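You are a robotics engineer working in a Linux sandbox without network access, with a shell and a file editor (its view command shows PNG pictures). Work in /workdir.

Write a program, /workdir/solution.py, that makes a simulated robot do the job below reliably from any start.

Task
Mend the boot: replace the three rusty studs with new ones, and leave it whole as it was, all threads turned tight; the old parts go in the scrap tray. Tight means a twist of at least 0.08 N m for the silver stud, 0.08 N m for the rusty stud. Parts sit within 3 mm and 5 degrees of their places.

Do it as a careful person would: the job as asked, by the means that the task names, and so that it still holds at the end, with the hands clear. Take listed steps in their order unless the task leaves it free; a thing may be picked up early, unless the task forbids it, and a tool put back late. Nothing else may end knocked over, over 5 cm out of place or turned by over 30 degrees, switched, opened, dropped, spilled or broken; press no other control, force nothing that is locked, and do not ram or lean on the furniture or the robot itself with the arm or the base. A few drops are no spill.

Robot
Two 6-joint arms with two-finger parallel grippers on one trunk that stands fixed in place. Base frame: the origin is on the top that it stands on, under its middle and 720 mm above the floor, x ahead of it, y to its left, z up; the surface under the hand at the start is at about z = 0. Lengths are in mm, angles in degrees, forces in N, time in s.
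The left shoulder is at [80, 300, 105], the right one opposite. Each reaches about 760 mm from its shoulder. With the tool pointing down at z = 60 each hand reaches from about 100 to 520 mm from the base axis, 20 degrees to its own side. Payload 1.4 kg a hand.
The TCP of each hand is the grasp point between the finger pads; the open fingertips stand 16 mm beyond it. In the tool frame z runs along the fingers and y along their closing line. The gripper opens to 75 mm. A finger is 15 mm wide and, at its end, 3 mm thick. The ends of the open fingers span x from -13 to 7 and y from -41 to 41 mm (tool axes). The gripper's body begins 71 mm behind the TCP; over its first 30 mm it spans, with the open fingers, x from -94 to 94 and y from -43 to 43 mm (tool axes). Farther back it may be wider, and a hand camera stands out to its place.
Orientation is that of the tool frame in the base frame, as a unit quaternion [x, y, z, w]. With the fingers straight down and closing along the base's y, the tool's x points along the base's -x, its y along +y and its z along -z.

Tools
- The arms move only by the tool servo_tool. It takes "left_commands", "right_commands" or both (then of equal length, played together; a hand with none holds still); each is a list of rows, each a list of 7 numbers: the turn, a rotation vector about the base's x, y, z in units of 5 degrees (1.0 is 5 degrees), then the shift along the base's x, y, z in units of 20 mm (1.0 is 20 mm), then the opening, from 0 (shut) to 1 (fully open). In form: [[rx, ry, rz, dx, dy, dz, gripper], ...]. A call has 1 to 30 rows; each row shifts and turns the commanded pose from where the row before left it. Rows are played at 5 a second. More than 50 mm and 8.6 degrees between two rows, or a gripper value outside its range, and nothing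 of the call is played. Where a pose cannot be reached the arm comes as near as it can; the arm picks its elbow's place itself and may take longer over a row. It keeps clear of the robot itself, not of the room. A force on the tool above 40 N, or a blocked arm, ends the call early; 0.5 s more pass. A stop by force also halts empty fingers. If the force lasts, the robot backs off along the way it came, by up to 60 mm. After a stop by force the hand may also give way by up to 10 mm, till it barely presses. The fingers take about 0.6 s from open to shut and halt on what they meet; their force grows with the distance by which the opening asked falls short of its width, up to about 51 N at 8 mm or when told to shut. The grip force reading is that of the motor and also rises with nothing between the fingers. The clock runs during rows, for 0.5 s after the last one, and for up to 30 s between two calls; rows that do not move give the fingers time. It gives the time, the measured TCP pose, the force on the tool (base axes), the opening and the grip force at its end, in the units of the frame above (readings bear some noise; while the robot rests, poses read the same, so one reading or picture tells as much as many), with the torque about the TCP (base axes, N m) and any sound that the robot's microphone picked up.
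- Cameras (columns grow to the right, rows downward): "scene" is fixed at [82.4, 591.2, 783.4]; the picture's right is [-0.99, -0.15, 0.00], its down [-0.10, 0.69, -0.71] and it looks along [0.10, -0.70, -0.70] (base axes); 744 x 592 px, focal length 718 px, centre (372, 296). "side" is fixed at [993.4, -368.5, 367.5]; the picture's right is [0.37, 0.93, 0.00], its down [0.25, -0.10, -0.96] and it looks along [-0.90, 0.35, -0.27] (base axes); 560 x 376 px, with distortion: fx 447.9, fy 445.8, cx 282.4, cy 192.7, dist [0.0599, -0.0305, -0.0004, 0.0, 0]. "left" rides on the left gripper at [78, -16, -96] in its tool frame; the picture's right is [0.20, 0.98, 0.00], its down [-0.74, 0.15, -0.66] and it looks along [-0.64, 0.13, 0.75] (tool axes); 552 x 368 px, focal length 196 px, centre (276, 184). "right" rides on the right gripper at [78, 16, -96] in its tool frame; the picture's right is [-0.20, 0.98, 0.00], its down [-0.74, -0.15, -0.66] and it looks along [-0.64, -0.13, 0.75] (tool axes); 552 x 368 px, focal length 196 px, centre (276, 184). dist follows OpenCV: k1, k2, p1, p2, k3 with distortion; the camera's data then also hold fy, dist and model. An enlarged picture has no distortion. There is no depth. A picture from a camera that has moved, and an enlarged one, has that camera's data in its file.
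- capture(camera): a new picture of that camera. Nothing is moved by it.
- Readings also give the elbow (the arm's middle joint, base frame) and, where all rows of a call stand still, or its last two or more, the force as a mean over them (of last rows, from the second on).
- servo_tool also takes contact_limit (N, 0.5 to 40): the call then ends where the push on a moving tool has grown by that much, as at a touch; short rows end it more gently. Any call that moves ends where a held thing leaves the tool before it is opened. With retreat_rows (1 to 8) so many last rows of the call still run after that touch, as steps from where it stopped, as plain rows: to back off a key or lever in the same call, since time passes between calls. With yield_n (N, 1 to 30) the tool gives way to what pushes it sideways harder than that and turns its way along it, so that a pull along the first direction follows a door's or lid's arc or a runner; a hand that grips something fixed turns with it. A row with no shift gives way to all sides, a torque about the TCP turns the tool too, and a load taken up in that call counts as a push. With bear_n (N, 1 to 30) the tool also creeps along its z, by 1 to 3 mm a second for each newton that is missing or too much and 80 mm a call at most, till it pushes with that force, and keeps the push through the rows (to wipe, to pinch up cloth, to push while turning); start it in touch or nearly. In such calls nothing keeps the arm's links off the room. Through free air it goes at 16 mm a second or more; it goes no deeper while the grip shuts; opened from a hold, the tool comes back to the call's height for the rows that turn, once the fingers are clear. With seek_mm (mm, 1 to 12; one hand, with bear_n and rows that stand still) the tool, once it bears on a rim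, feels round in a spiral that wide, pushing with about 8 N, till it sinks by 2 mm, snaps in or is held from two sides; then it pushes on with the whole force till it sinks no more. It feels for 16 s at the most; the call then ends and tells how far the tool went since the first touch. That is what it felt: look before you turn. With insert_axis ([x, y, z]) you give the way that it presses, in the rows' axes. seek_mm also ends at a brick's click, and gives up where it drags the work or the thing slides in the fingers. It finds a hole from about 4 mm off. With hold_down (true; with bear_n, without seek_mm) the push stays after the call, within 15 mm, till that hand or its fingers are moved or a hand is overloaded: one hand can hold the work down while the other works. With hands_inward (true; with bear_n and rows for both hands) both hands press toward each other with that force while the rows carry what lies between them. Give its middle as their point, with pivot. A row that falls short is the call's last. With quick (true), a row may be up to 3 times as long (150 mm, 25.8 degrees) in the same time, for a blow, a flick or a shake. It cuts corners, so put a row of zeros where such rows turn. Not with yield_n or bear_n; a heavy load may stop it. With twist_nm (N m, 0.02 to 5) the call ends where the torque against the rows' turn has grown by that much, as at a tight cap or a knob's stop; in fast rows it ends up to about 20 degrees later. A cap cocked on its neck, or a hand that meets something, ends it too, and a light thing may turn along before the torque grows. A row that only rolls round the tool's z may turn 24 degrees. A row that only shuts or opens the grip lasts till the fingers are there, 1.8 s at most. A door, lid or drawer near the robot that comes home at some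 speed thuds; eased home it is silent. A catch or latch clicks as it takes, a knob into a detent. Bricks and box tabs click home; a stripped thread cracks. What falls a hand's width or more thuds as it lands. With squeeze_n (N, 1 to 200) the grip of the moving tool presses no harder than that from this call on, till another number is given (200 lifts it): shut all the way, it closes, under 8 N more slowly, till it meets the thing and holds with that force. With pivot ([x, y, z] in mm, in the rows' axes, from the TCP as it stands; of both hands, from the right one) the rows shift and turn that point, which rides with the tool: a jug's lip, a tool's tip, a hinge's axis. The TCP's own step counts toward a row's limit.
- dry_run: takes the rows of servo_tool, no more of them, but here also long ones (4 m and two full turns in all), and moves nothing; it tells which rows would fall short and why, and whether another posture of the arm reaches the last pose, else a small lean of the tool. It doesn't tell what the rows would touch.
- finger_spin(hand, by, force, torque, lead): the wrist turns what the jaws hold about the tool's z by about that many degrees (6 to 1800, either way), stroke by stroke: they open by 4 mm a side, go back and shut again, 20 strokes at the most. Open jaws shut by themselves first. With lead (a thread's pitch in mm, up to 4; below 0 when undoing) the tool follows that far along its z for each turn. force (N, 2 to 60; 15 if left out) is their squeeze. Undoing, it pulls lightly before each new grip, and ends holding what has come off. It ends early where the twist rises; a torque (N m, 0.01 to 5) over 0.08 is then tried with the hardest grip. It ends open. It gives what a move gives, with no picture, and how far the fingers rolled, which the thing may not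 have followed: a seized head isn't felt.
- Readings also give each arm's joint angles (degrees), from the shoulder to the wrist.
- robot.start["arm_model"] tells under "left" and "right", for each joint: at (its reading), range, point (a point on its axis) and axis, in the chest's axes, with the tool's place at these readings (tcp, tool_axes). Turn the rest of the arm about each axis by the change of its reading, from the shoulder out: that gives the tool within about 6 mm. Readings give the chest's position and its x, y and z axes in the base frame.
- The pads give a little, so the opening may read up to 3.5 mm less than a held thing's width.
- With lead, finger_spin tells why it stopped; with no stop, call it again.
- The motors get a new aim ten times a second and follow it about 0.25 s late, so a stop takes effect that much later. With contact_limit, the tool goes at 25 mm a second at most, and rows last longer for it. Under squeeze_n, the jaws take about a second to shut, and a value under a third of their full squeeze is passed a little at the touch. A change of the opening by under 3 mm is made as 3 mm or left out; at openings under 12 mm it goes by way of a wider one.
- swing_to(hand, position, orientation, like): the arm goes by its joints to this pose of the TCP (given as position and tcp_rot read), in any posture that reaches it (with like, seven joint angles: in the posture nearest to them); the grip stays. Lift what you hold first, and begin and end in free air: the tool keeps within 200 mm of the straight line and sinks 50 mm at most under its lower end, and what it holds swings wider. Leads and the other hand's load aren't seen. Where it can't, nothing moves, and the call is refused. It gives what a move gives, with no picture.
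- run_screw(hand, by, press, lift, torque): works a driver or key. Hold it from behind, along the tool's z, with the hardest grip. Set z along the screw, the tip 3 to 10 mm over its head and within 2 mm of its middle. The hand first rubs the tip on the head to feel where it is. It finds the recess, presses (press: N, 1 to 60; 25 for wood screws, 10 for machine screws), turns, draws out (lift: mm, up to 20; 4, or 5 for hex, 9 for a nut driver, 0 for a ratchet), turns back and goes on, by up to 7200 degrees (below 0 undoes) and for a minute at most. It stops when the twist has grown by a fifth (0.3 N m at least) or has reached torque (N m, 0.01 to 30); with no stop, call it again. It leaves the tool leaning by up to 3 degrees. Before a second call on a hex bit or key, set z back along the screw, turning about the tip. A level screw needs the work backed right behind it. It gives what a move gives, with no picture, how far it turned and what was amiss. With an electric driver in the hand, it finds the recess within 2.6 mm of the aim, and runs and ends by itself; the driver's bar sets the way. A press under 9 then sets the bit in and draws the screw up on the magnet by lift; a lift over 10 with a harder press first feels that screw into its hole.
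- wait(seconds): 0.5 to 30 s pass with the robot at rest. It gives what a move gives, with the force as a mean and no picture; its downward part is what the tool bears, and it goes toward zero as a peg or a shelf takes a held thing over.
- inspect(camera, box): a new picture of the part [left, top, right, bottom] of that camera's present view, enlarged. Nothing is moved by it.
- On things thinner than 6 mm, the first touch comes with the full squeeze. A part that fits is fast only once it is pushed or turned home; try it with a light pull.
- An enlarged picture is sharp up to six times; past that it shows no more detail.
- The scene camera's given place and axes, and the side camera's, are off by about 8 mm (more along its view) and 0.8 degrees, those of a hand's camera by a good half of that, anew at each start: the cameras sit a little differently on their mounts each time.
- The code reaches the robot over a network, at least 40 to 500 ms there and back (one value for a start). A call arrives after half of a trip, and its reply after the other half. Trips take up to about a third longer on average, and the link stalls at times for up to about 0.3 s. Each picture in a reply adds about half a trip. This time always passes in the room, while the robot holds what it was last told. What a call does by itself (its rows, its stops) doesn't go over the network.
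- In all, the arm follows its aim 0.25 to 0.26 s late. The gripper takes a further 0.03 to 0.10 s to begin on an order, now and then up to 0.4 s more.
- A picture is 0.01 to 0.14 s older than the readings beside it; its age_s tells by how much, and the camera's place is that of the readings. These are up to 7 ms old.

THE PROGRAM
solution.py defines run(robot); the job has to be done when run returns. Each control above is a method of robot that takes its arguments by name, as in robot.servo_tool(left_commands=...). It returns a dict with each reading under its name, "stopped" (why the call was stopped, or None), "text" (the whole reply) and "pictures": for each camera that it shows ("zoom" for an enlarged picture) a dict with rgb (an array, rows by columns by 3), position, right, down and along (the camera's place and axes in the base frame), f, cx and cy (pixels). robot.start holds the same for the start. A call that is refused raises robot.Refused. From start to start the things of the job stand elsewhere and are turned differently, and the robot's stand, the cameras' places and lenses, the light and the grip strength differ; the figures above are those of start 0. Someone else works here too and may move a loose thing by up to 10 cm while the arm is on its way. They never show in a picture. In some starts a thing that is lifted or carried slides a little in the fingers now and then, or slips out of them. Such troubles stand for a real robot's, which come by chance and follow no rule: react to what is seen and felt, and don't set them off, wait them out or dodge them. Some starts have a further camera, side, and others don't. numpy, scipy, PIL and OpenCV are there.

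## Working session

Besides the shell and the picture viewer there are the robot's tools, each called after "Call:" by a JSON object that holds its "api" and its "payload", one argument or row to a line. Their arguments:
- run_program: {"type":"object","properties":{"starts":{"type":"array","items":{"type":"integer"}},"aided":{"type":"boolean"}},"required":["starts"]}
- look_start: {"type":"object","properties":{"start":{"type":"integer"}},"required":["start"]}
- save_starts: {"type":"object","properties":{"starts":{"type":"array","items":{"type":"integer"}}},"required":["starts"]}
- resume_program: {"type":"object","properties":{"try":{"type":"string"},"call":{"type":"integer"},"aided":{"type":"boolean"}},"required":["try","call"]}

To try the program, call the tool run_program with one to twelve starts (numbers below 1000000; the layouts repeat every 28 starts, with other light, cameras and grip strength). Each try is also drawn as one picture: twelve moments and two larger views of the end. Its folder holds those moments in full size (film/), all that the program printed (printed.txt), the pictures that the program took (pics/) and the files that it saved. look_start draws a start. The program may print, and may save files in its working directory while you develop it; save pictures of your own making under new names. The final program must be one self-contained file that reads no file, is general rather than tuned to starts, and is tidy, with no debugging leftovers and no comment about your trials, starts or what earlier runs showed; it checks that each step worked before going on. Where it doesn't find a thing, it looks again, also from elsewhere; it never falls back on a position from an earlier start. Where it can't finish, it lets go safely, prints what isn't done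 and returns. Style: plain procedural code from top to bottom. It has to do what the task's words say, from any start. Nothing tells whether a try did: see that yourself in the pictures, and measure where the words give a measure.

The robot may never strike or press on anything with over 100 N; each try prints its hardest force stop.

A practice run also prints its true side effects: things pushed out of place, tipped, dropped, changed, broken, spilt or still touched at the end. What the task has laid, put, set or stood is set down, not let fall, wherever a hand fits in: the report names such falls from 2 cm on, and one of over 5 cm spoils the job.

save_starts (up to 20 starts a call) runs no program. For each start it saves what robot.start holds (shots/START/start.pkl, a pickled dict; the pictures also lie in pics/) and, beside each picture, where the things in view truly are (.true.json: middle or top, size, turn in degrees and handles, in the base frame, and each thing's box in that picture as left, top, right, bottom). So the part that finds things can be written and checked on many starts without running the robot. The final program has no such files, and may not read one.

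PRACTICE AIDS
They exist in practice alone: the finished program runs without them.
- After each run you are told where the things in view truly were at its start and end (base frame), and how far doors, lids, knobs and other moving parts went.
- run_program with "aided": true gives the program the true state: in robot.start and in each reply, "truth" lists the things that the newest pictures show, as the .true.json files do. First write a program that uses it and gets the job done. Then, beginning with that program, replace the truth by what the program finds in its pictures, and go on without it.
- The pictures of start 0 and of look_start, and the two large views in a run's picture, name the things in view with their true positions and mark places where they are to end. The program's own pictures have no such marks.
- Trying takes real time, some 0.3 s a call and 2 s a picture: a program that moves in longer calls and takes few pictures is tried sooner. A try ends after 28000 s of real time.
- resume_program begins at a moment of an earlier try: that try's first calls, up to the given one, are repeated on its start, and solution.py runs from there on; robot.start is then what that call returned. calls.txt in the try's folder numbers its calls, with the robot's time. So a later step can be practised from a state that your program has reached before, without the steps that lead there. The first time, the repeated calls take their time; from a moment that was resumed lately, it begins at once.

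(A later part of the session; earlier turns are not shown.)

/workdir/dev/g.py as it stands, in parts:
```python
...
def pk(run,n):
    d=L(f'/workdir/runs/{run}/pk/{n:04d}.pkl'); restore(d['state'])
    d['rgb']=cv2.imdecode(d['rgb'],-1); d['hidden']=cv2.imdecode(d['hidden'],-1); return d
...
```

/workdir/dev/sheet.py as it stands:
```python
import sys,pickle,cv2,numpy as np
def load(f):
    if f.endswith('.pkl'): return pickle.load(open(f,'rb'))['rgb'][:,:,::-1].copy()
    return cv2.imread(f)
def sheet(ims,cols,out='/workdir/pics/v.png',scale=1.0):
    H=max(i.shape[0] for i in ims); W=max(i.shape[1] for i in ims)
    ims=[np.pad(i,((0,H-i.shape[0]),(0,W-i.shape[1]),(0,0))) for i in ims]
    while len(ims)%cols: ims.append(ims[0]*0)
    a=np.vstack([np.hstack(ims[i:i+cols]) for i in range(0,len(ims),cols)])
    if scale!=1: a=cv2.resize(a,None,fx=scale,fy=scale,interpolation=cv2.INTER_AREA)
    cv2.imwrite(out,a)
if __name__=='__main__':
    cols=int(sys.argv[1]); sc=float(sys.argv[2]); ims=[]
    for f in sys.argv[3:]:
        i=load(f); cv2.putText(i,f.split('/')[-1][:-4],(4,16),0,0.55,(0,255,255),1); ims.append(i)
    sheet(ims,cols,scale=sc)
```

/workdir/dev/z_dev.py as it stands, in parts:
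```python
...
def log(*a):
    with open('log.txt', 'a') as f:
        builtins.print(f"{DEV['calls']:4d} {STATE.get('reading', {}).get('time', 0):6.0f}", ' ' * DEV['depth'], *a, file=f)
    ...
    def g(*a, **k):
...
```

```bash
cd /workdir
cut -c1-210 runs/020_start0/log.txt | awk 'NR<=150'
```

```text
   1      0  calibrate_camera(left) = 0.80  
   2      0  calibrate_camera(right) = 0.85  
   2      0  > get_bearings()
   2      0   > find(boot)
   3      0   > find(board)
   4      0   > find(scrap tray)
   6     11   go_over(left, [248.4,431.9,181.0], <y35 z[0.0,0.0,-1.0]>) = None -> l [248.8,432.7,179.3] <y35 z[0.03,0.02,-1.0]> F[1.1, 0.3, 0.4] Tz0.01 w75.0 g0.1  
   7     16   go_over(right, [112.9,90.0,181.0], <y82 z[0.0,0.0,-1.0]>) = None -> r [112.3,90.7,181.3] <y83 z[0.02,0.21,-0.98]> F[1.0, 1.3, 2.1] Tz0.02 w75.0 g0.1  
   8     16   refind boot q0.73 d [-12.7,6.5,1.5] [2.5,2.3,1.3]
   9     18   go_over(right, [114.6,-33.9,181.0], <y78 z[0.0,0.0,-1.0]>) = None -> r [115.3,-33.9,180.3] <y78 z[0.01,0.02,-1.0]> F[-0.4, 2.6, 1.2] Tz-0.04 w75.0 g0.0  
  10     18   refind boot q0.74 d [-2.4,-1.0,-0.3] [0.4,0.4,-0.1]
  11     20   go_over(right, [168.3,-24.1,181.0], <y69 z[0.0,0.0,-1.0]>) = None -> r [169.4,-25.2,182.4] <y68 z[0.02,0.05,-1.0]> F[-0.8, -1.0, -1.5] Tz-0.07 w75.0 g0.1  
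  12     20   refind boot q0.78 d [1.8,-0.7,-1.2] [0.1,-0.3,0.0]
  12     20  ['rusty', 'silver', 'silver', 'silver', 'rusty', 'silver']
  12     20  > take_out(4)
  12     20   > unscrew(4)
  12     20    > begin_strokes(4)
  13     22     go_over(right, [120.2,-92.9,181.0], <y74 z[0.0,0.0,-1.0]>) = None -> r [118.9,-92.8,180.9] <y74 z[-0.0,-0.0,-1.0]> F[1.1, 2.7, 1.6] Tz-0.08 w75.0 g0.0  
  14     22     refind boot q0.74 d [-2.0,-0.3,0.8] [-0.2,0.3,0.2]
  16     24     move(right, [125.0,-75.3,160.5], <y74 z[0.0,0.0,-1.0]>) = None -> r [125.3,-75.2,160.6] <y74 z[-0.0,0.01,-1.0]> F[0.1, 0.4, 0.8] Tz-0.03 w30.6 g0.1  
  17     24     refind boot q0.73 d [0.6,0.3,-0.2] [-0.2,0.0,-0.3]
  18     24     seated_stud(right, 4) = {out=-0.10 flats=36.84 rusty=False} TRUE rusty [131.0, -73.0, 120.0] yaw-83.0 tilt0 z[108.0, 133.0] 
  19     26     move(right, [124.9,-75.1,131.4], <y74 z[0.0,0.0,-1.0]>) = None -> r [123.2,-75.6,129.5] <y74 z[-0.0,-0.0,-1.0]> F[0.4, 0.7, 1.5] Tz-0.01 w30.6 g0.0  
  19     26    < begin_strokes = {hand=right k=4 lean=0 least=-46.13 greatest=193.87 merit=182.40 yaw=73.87 out=-0.10 flats=36.84 rusty=False}  
  22     28    refind boot q0.81 d [-1.1,0.0,-0.9] [-0.2,-0.2,-0.1]
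  23     29    settle(right, [124.5,-74.3,118.5], <y-23 z[0.0,0.0,-1.0]>, [0.0,0.0,13.0], 1.30, 2) = None -> r [124.6,-74.7,132.1] <y-23 z[-0.0,-0.0,-1.0]> F[-0.8, -0.2, 0.3] Tz0.05 w30.6 g0.0  
  24     31    shut(right, 35) = 16.10 -> r [124.7,-73.8,132.3] <y-23 z[-0.0,0.0,-1.0]> F[2.3, 1.2, 2.7] Tz0.01 w16.1 g29.1  
  26     38    stroke({hand=right k=4 lean=0 least=-46.13 greatest=193.87 merit=182.40 yaw=73.87 out=-0.10 flats=36.84 rusty=False}, 1, 35, 7, 0.50) = False -> r [124.8,-74.4,133.0] <y-166 z[0.0,0.0,-1.0]> F[-0
  29     42    refind boot q0.77 d [-0.9,0.5,0.5] [0.2,0.0,0.1]
  29     42    settle(right, [124.1,-74.3,118.8], <y-46 z[0.0,0.0,-1.0]>, [0.0,0.0,13.0], 1.30, 2) = None -> r [124.5,-75.0,131.6] <y-46 z[-0.0,-0.0,-1.0]> F[1.7, 1.1, 0.3] Tz0.05 w30.8 g0.0  
  30     44    shut(right, 35) = 16.10 -> r [124.5,-74.6,131.4] <y-47 z[0.0,-0.0,-1.0]> F[1.8, 2.0, 0.9] Tz-0.05 w16.1 g30.9  
  31     49    stroke({hand=right k=4 lean=0 least=-46.13 greatest=193.87 merit=182.40 yaw=193.52 out=0.50 flats=193.52 rusty=False}, 1, 35, 12, 0.50) = False -> r [125.4,-74.7,132.4] <y-167 z[0.0,0.0,-1.0]> F[
  34     54    refind boot q0.73 d [-0.4,0.2,0.2] [-0.1,0.0,0.1]
  35     54    settle(right, [124.0,-74.3,119.1], <y-47 z[0.0,0.0,-1.0]>, [0.0,0.0,13.0], 1.30, 2) = None -> r [124.7,-74.2,131.7] <y-47 z[-0.0,0.0,-1.0]> F[-0.4, -1.1, -0.6] Tz-0.02 w31.0 g0.1  
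  36     56    shut(right, 35) = 16.10 -> r [124.3,-74.2,131.7] <y-47 z[-0.0,0.0,-1.0]> F[0.7, -0.9, -0.4] Tz-0.01 w16.1 g30.3  
  37     61    stroke({hand=right k=4 lean=0 least=-46.13 greatest=193.87 merit=182.40 yaw=193.19 out=1.17 flats=193.19 rusty=False}, 1, 35, 12, 0.50) = False -> r [125.4,-75.4,132.4] <y-167 z[0.01,-0.0,-1.0]> 
  40     65    refind boot q0.78 d [0.8,0.0,0.0] [0.1,0.1,-0.2]
  41     66    settle(right, [124.2,-74.2,119.4], <y-47 z[0.0,0.0,-1.0]>, [0.0,0.0,13.0], 1.30, 2) = None -> r [124.2,-74.5,132.0] <y-46 z[-0.0,0.0,-1.0]> F[-1.4, -1.0, -1.2] Tz0.0 w31.0 g0.1  
  42     68    shut(right, 35) = 16.30 -> r [124.3,-73.8,132.0] <y-46 z[-0.0,0.0,-1.0]> F[-0.4, -1.0, 0.3] Tz0.01 w16.3 g29.8  
  43     73    stroke({hand=right k=4 lean=0 least=-46.13 greatest=193.87 merit=182.40 yaw=193.45 out=1.83 flats=193.45 rusty=False}, 1, 35, 12, 0.50) = False -> r [125.2,-75.4,132.7] <y-167 z[0.01,0.0,-1.0]> F
  46     77    refind boot q0.76 d [-0.8,0.1,0.0] [0.0,-0.0,0.1]
  47     78    settle(right, [123.8,-74.2,119.8], <y-47 z[0.0,0.0,-1.0]>, [0.0,0.0,13.0], 1.30, 2) = None -> r [123.4,-74.7,132.2] <y-47 z[-0.0,-0.0,-1.0]> F[0.9, 0.6, 1.0] Tz0.02 w31.2 g0.0  
  48     80    shut(right, 35) = 16.30 -> r [124.0,-73.8,132.2] <y-47 z[0.0,0.0,-1.0]> F[1.7, 0.1, -0.2] Tz0.01 w16.3 g30.4  
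  49     85    stroke({hand=right k=4 lean=0 least=-46.13 greatest=193.87 merit=182.40 yaw=193.38 out=2.50 flats=193.38 rusty=False}, 1, 35, 12, 0.50) = False -> r [125.4,-75.4,133.1] <y-167 z[0.01,0.0,-1.0]> F
  52     89    refind boot q0.78 d [0.1,0.2,-0.2] [-0.1,-0.0,0.1]
  54     91    settle(right, [123.9,-74.0,120.1], <y-47 z[0.0,0.0,-1.0]>, [0.0,0.0,13.0], 1.30, 2) = None -> r [123.7,-74.4,132.9] <y-47 z[0.0,0.0,-1.0]> F[-1.6, -2.1, -1.5] Tz-0.09 w31.2 g0.0  
  55     93    shut(right, 35) = 16.30 -> r [124.0,-73.5,133.1] <y-47 z[0.0,0.0,-1.0]> F[-0.5, 0.1, 0.2] Tz-0.02 w16.3 g30.7  
  56     98    stroke({hand=right k=4 lean=0 least=-46.13 greatest=193.87 merit=182.40 yaw=193.17 out=3.17 flats=193.17 rusty=False}, 1, 35, 12, 0.50) = False -> r [125.8,-74.6,133.9] <y-166 z[0.02,-0.0,-1.0]> 
  59    102    refind boot q0.78 d [-0.2,-0.4,0.1] [-0.1,-0.1,0.1]
  60    103    settle(right, [123.9,-74.2,120.4], <y-46 z[0.0,0.0,-1.0]>, [0.0,0.0,13.0], 1.30, 2) = None -> r [124.1,-74.6,133.3] <y-46 z[-0.0,-0.0,-1.0]> F[0.1, 0.7, 1.3] Tz-0.06 w31.2 g0.0  
  61    105    shut(right, 35) = 16.30 -> r [124.3,-73.6,133.2] <y-46 z[0.0,0.0,-1.0]> F[0.5, 0.3, 0.3] Tz0.03 w16.3 g30.5  
  62    110    stroke({hand=right k=4 lean=0 least=-46.13 greatest=193.87 merit=182.40 yaw=193.60 out=3.84 flats=193.60 rusty=False}, 1, 35, 12, 0.50) = False -> r [125.5,-74.4,134.4] <y-167 z[0.01,0.01,-1.0]> 
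  63    110    move(right, [125.5,-74.4,140.4], <y-167 z[0.01,0.01,-1.0]>) = None -> r [125.5,-74.9,134.5] <y-167 z[0.01,-0.0,-1.0]> F[1.0, -2.8, -6.4] Tz-0.01 w16.3 g30.3  
  64    111    move(right, [125.5,-74.4,134.4], <y-167 z[0.01,0.01,-1.0]>) = None -> r [125.7,-74.2,134.4] <y-167 z[0.01,0.01,-1.0]> F[1.1, 1.6, 3.1] Tz0.03 w16.3 g30.9  
  64    111    comes_out(right, 4) = False -> r [125.7,-74.2,134.4] <y-167 z[0.01,0.01,-1.0]> F[1.1, 1.6, 3.1] Tz0.03 w16.3 g30.9  
  67    116    refind boot q0.78 d [-0.0,-0.2,-0.1] [0.2,-0.2,0.2]
  67    116    settle(right, [124.0,-74.3,120.8], <y-47 z[0.0,0.0,-1.0]>, [0.0,0.0,13.0], 1.30, 2) = None -> r [123.1,-74.9,133.1] <y-47 z[0.0,-0.01,-1.0]> F[1.4, 2.1, 0.8] Tz0.05 w31.2 g0.1  
  68    118    shut(right, 35) = 16.10 -> r [123.5,-74.3,132.0] <y-47 z[0.0,-0.0,-1.0]> F[1.8, 0.4, -0.3] Tz0.02 w16.1 g29.4  
  69    122    stroke({hand=right k=4 lean=0 least=-46.13 greatest=193.87 merit=182.40 yaw=193.22 out=4.50 flats=193.22 rusty=False}, 1, 35, 12, 0.50) = False -> r [125.4,-74.9,132.6] <y-166 z[0.0,0.0,-1.0]> F[
  70    123    move(right, [125.4,-74.9,138.6], <y-166 z[0.0,0.0,-1.0]>) = None -> r [125.5,-75.3,132.8] <y-166 z[0.01,-0.01,-1.0]> F[0.5, -2.2, -5.4] Tz-0.02 w16.1 g29.3  
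  71    124    move(right, [125.4,-74.9,132.6], <y-166 z[0.0,0.0,-1.0]>) = None -> r [125.9,-74.4,132.8] <y-167 z[0.0,0.01,-1.0]> F[0.2, 4.1, 2.3] Tz-0.04 w16.1 g29.2  
  71    124    comes_out(right, 4) = False -> r [125.9,-74.4,132.8] <y-167 z[0.0,0.01,-1.0]> F[0.2, 4.1, 2.3] Tz-0.04 w16.1 g29.2  
  74    128    refind boot q0.77 d [0.3,0.1,-0.1] [-0.0,-0.1,-0.1]
  76    130    settle(right, [124.1,-74.3,121.1], <y-46 z[0.0,0.0,-1.0]>, [0.0,0.0,13.0], 1.30, 2) = None -> r [123.3,-74.8,133.4] <y-46 z[-0.0,-0.0,-1.0]> F[0.6, -0.5, -1.3] Tz0.04 w31.0 g0.0  
  77    132    shut(right, 35) = 16.10 -> r [125.0,-73.9,133.7] <y-47 z[0.0,0.0,-1.0]> F[-0.6, -0.7, 0.7] Tz-0.01 w16.1 g31.2  
  78    137    stroke({hand=right k=4 lean=0 least=-46.13 greatest=193.87 merit=182.40 yaw=193.60 out=5.17 flats=193.60 rusty=False}, 1, 35, 12, 0.50) = False -> r [125.5,-74.6,134.3] <y-166 z[0.01,-0.0,-1.0]> 
  79    137    move(right, [125.5,-74.6,140.3], <y-166 z[0.01,-0.0,-1.0]>) = None -> r [125.5,-74.8,139.3] <y-166 z[0.01,-0.01,-1.0]> F[1.0, -1.8, -2.3] Tz0.06 w16.1 g30.6  
  79    137    comes_out(right, 4) = True -> r [125.5,-74.8,139.3] <y-166 z[0.01,-0.01,-1.0]> F[1.0, -1.8, -2.3] Tz0.06 w16.1 g30.6  
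  79    137   > put_in_tray()
  79    137    > view_tray()
  80    142     go_over(right, [360.5,-303.7,181.0], <y-1 z[0.0,0.0,-1.0]>) = None -> r [364.3,-305.7,180.1] <y-1 z[0.07,-0.01,-1.0]> F[-0.9, 0.5, -0.7] Tz-0.03 w16.1 g30.4  
  81    142     refind board q0.78 d [2.3,16.3,-33.3] [-0.4,-1.0,-1.0]
  81    142     spot_tray(pic) = True [358.5,-318.6,30.0] 
  81    142    < view_tray = ()  
  82    142    measure_held(right) = True ([-0.3,-0.0,10.3], <y-90 z[-0.0,-0.01,-1.0]>) world ([354.5,-308.6,201.5], <y-270 z[-0.05,0.01,1.0]>)TRUE rusty [372.0, -302.0, 175.0] yaw60.0 tilt4 z[162.0, 188.0] 
  83    145    go_over(right, [358.2,-318.6,93.3], <y-4 z[0.0,0.0,-1.0]>) = None -> r [356.7,-319.6,94.1] <y-4 z[0.0,-0.0,-1.0]> F[1.0, -0.1, 2.0] Tz0.0 w16.1 g30.6  
  84    145    refind board q0.58 d [32.5,-16.9,15.9] [-0.2,0.4,-0.0]
  84    145    spot_tray(pic) = True [367.7,-306.7,29.4] 
  85    147    move(right, [358.2,-318.6,43.3], <y-4 z[0.0,0.0,-1.0]>) = None -> r [358.6,-318.9,46.3] <y-3 z[-0.01,-0.0,-1.0]> F[3.3, 0.5, 7.8] Tz0.04 w16.3 g30.4  
  86    148    move(right, [358.2,-318.6,33.3], <y-4 z[0.0,0.0,-1.0]>) = None -> r [358.5,-318.9,45.3] <y-4 z[0.0,-0.0,-1.0]> F[2.6, 0.0, 15.7] Tz0.02 w16.1 g30.8  
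  88    151    move(right, [355.2,-318.5,71.5], <y-3 z[-0.01,-0.0,-1.0]>) = None -> r [354.9,-318.7,65.0] <y-3 z[-0.02,-0.0,-1.0]> F[0.0, 0.7, -0.8] Tz0.0 w27.1 g0.0  
  88    151  > gather_scrap(1)
  88    151   > view_tray()
  89    153    go_over(right, [352.7,-306.4,181.0], <y-1 z[0.0,0.0,-1.0]>) = None -> r [353.9,-306.9,179.0] <y-2 z[0.0,-0.0,-1.0]> F[1.3, -1.0, 0.4] Tz0.01 w27.1 g0.1  
  90    153    refind board q0.43 d [-2.2,-4.4,-17.1] [-0.3,-0.5,0.3]
  90    153    spot_tray(pic) = True [365.5,-310.2,34.3] 
  90    153   < view_tray = ()  
  90    153   > find_loose(True, 1)
  91    156    go_over(right, [200.0,-300.0,181.0], <y0 z[0.0,0.0,-1.0]>) = None -> r [199.0,-299.9,182.6] <y0 z[0.01,-0.0,-1.0]> F[1.3, 0.1, 1.3] Tz-0.02 w27.1 g0.0  
  92    156    refind board q0.73 d [-43.5,9.3,6.9] [-0.2,1.7,0.6]
  92    156    cups ([291.1,-518.8,104.1])
  93    160    go_over(right, [169.3,-169.8,181.0], <y50 z[0.0,0.0,-1.0]>) = None -> r [170.1,-169.6,181.1] <y50 z[0.03,0.03,-1.0]> F[-0.9, -1.2, -2.0] Tz0.03 w27.1 g0.1  
  94    160    refind board q0.71 d [9.4,-7.4,4.6] [0.4,-0.3,-0.1]
  95    160    lying_stud([175.6,0.5,116.0]) = {p=[177.0,1.3,114.6] R=<y68 z[-0.32,-0.55,0.77]> quality=0.36 rusty=False} TRUE rusty [180.0, -9.0, 120.0] yaw-83.0 tilt0 z[108.0, 133.0] cpu2
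  96    160    lying_stud([106.6,119.0,116.0]) = {p=[108.5,130.3,106.2] R=<y90 z[-0.0,-1.0,0.04]> quality=0.27 rusty=True} TRUE rusty [114.0, 106.0, 120.0] yaw-83.0 tilt0 z[108.0, 133.0] cpu3
  97    169    go_over(right, [169.3,-430.2,181.0], <y-50 z[0.0,0.0,-1.0]>) = None -> r [168.1,-431.4,182.7] <y-50 z[0.02,-0.04,-1.0]> F[0.6, 0.4, 0.9] Tz-0.01 w27.1 g0.1  
  98    169    refind board q0.68 d [5.2,4.4,-17.1] [-1.6,0.2,-0.0]
  99    174    go_over(right, [322.8,-177.4,181.0], <y25 z[0.0,0.0,-1.0]>) = None -> r [323.4,-175.7,182.2] <y25 z[0.05,0.03,-1.0]> F[-0.3, 0.1, -1.4] Tz-0.03 w27.1 g0.0  
 100    174    refind board q0.77 d [6.0,-0.0,-2.1] [1.4,-2.3,0.1]
 101    178    go_over(right, [332.5,-399.2,181.0], <y-20 z[0.0,0.0,-1.0]>) = None -> r [332.2,-401.8,181.8] <y-20 z[0.0,-0.01,-1.0]> F[-1.4, -0.1, -1.1] Tz-0.02 w27.1 g0.0  
 102    178    refind board q0.71 d [-3.3,0.4,0.5] [-0.4,0.6,-0.1]
 102    178    cups ([294.0,-522.9,107.9])
 103    183    go_over(right, [205.0,-48.9,181.0], <y60 z[0.0,0.0,-1.0]>) = None -> r [203.0,-49.0,177.0] <y60 z[-0.01,0.01,-1.0]> F[0.9, 1.6, 0.2] Tz-0.03 w27.1 g0.1  
 104    183    refind board q0.88 d [1.7,-4.1,7.3] [-1.4,0.2,-0.5]
 105    183    lying_stud([174.0,3.8,116.0]) = {p=[170.1,-3.3,124.7] R=<y59 z[-0.34,-0.54,0.77]> quality=0.44 rusty=False} TRUE rusty [180.0, -9.0, 120.0] yaw-83.0 tilt0 z[108.0, 133.0] cpu2
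 106    187    go_over(right, [116.9,-87.5,181.0], <y75 z[0.0,0.0,-1.0]>) = None -> r [116.2,-86.2,181.0] <y75 z[0.0,0.0,-1.0]> F[0.7, 0.7, 1.5] Tz0.04 w27.1 g0.1  
 107    187    refind board q0.87 d [-3.6,1.9,-2.0] [3.3,-0.1,0.2]
 108    191    go_over(right, [328.7,-31.3,181.0], <y45 z[0.0,0.0,-1.0]>) = None -> r [330.3,-30.3,184.9] <y45 z[0.11,0.11,-0.99]> F[-0.5, -0.7, -0.3] Tz0.06 w27.1 g0.0  
 109    191    refind board q0.86 d [4.0,-0.5,-1.7] [-0.8,0.7,-1.3]
 110    194    go_over(right, [196.8,75.9,181.0], <y70 z[0.0,0.0,-1.0]>) = None -> r [194.8,75.5,182.8] <y70 z[0.06,0.18,-0.98]> F[-0.5, -4.5, -3.4] Tz0.0 w27.1 g0.1  
 111    194    refind board q0.00 d [0.0,0.0,0.0] [0.0,0.0,0.0]
 112    194    lying_stud([97.3,120.4,116.0]) = {p=[100.0,121.5,125.8] R=<y-242 z[0.29,-0.6,0.74]> quality=0.34 rusty=False} TRUE rusty [114.0, 106.0, 120.0] yaw-83.0 tilt0 z[108.0, 133.0] cpu2
 113    194    lying_stud([46.3,241.9,13.0]) = {p=[59.6,229.0,8.7] R=<y68 z[-0.38,-0.92,0.0]> quality=0.30 rusty=True} TRUE rusty [114.0, 106.0, 120.0] yaw-83.0 tilt0 z[108.0, 133.0] cpu2
 114    194    lying_stud([59.8,226.9,13.0]) = {p=[59.0,227.3,8.7] R=<y71 z[-0.35,-0.94,0.06]> quality=0.33 rusty=True} TRUE rusty [114.0, 106.0, 120.0] yaw-83.0 tilt0 z[108.0, 133.0] cpu2
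 115    194    lying_stud([47.8,216.4,13.0]) = {p=[41.0,219.4,9.9] R=<y-240 z[0.48,-0.83,0.3]> quality=0.30 rusty=True} TRUE rusty [114.0, 106.0, 120.0] yaw-83.0 tilt0 z[108.0, 133.0] cpu2
 116    208    go_over(right, [450.0,-300.0,181.0], <y0 z[0.0,0.0,-1.0]>) = None -> r [449.5,-303.0,177.8] <y0 z[0.14,-0.01,-0.99]> F[-2.1, 0.1, -2.2] Tz0.03 w27.1 g0.0  
 117    208    refind board q0.73 d [0.6,-1.4,1.0] [0.0,-0.0,-0.3]
 118    212    go_over(right, [226.3,-537.6,181.0], <y-55 z[0.0,0.0,-1.0]>) = None -> r [226.1,-539.0,180.2] <y-55 z[-0.01,0.01,-1.0]> F[1.2, -1.8, 1.3] Tz-0.03 w27.1 g0.1  
 119    212    refind board q0.93 d [-4.5,6.4,0.6] [-1.0,0.1,0.1]
 119    212    cups ([299.8,-524.3,100.3])
 119    212  PRINT gather_scrap: no loose rusty stud is to be seen
 119    212  > put_in(4)
 119    212   > find_loose(False, 1)
 120    216    go_over(right, [200.0,-300.0,181.0], <y0 z[0.0,0.0,-1.0]>) = None -> r [198.2,-298.5,182.9] <y-0 z[0.07,0.01,-1.0]> F[1.1, -0.2, 0.4] Tz0.01 w27.1 g0.0  
 121    216    refind board q0.62 d [-4.4,-4.1,-0.8] [0.5,2.7,0.3]
 121    216    cups ([291.2,-517.9,104.6])
 122    216    lying_stud([248.9,-180.1,13.0]) = {p=[256.4,-173.5,9.1] R=<y-146 z[0.83,0.55,0.04]> quality=0.53 rusty=False} TRUE silver [264.0, -169.0, 9.0] yaw124.0 tilt90 z[0.0, 17.0] 
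 122    216   < find_loose = {p=[256.4,-173.5,9.1] R=<y-146 z[0.83,0.55,0.04]> quality=0.53 rusty=False}  
 122    216   > pick_up({p=[256.4,-173.5,9.1] R=<y-146 z[0.83,0.55,0.04]> quality=0.53 rusty=False})
 123    220    go_over(right, [256.4,-173.5,181.0], <y33 z[0.0,0.0,-1.0]>) = None -> r [256.7,-170.9,182.6] <y33 z[0.04,0.03,-1.0]> F[-2.0, -1.6, -0.9] Tz-0.01 w27.1 g0.0  
 124    220    refind board q0.74 d [-3.8,0.9,3.6] [1.0,-5.0,0.2]
 125    220    lying_stud([256.4,-173.5,9.1], <y-146 z[0.83,0.55,0.04]>, 25) = {p=[248.5,-177.9,9.9] R=<y-143 z[0.8,0.6,-0.03]> quality=0.54 rusty=False} TRUE silver [264.0, -169.0, 9.0] yaw124.0 tilt90 z[0.0, 
 125    220    plan_grip({p=[248.5,-177.9,9.9] R=<y-143 z[0.8,0.6,-0.03]> quality=0.54 rusty=False}) = ([249.3,-177.3,17.0], <y37 z[0.0,0.0,-1.0]>, 30)  
 126    223    go_over(right, [249.3,-177.3,62.0], <y37 z[0.0,0.0,-1.0]>) = None -> r [249.3,-176.4,64.2] <y37 z[0.0,0.0,-1.0]> F[0.5, 0.2, 2.2] Tz-0.02 w27.1 g0.1  
 128    224    refind board q0.72 d [2.2,0.3,-2.9] [-0.4,2.3,-0.5]
 129    224    lying_stud([248.5,-177.9,9.9], <y-143 z[0.8,0.6,-0.03]>, 14) = {p=[250.6,-176.5,9.8] R=<y-143 z[0.8,0.6,0.01]> quality=0.58 rusty=False} TRUE silver [264.0, -169.0, 9.0] yaw124.0 tilt90 z[0.0, 17
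 129    224    plan_grip({p=[250.6,-176.5,9.8] R=<y-143 z[0.8,0.6,0.01]> quality=0.58 rusty=False}, <y37 z[0.0,0.0,-1.0]>) = ([251.4,-175.9,17.0], <y37 z[0.0,0.0,-1.0]>, 30)  
 130    226    move(right, [251.4,-175.9,37.0], <y37 z[0.0,0.0,-1.0]>) = None -> r [250.7,-176.7,36.1] <y37 z[-0.0,0.0,-1.0]> F[-0.9, -0.3, 0.7] Tz0.01 w30.1 g0.1  
 132    227    refind board q0.78 d [-1.4,0.0,1.1] [0.0,-0.4,0.0]
 133    227    lying_stud([250.6,-176.5,9.8], <y-143 z[0.8,0.6,0.01]>, 14) = {p=[249.8,-176.6,10.4] R=<y-143 z[0.8,0.6,-0.03]> quality=0.62 rusty=False} TRUE silver [264.0, -169.0, 9.0] yaw124.0 tilt90 z[0.0, 1
 133    227    plan_grip({p=[249.8,-176.6,10.4] R=<y-143 z[0.8,0.6,-0.03]> quality=0.62 rusty=False}, <y37 z[0.0,0.0,-1.0]>) = ([250.6,-176.0,17.0], <y37 z[0.0,0.0,-1.0]>, 30)  
 135    229    move(right, [250.6,-176.0,27.0], <y37 z[0.0,0.0,-1.0]>) = None -> r [249.7,-175.9,25.7] <y37 z[0.0,0.0,-1.0]> F[-0.7, -1.6, 0.2] Tz0.04 w30.1 g0.1  
 137    231    settle(right, [250.6,-176.0,14.0], <y37 z[0.0,0.0,-1.0]>, [0.0,0.0,13.0], 1.30, 2) = None -> r [250.5,-175.9,26.3] <y37 z[0.0,0.0,-1.0]> F[-1.6, -1.4, -0.5] Tz0.0 w30.1 g0.0  
 138    232    move(right, [250.6,-176.0,17.0], <y37 z[0.0,0.0,-1.0]>) = None -> r [251.7,-174.3,17.8] <y37 z[0.01,0.0,-1.0]> F[0.2, 0.9, 6.7] Tz0.04 w30.1 g0.1  
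 139    233    shut(right, 25) = 18.50 -> r [252.2,-175.2,17.5] <y37 z[0.01,-0.0,-1.0]> F[0.0, -0.1, 3.9] Tz0.01 w18.5 g24.5  
 140    235    move(right, [252.2,-175.2,39.5], <y37 z[0.0,0.0,-1.0]>) = None -> r [253.3,-175.4,37.5] <y37 z[0.01,0.0,-1.0]> F[-1.1, 0.6, -1.6] Tz-0.02 w18.5 g24.5  
 141    235    measure_held(right) = True ([8.1,0.7,1.1], <y-179 z[-1.0,-0.02,0.05]>) world ([246.4,-179.7,36.3], <y-144 z[0.81,0.58,-0.04]>)TRUE silver [266.0, -169.0, 28.0] yaw125.0 tilt90 z[19.0, 36.0] 
 141    235   plan_standing(right, 4) = None  
 141    235   > lay_on_sole()
 142    239    go_over(right, [132.4,20.7,181.0], <y77 z[0.0,0.0,-1.0]>) = None -> r [131.7,19.9,184.2] <y77 z[0.02,0.06,-1.0]> F[-0.9, -2.5, -1.4] Tz0.02 w18.5 g24.8  
```

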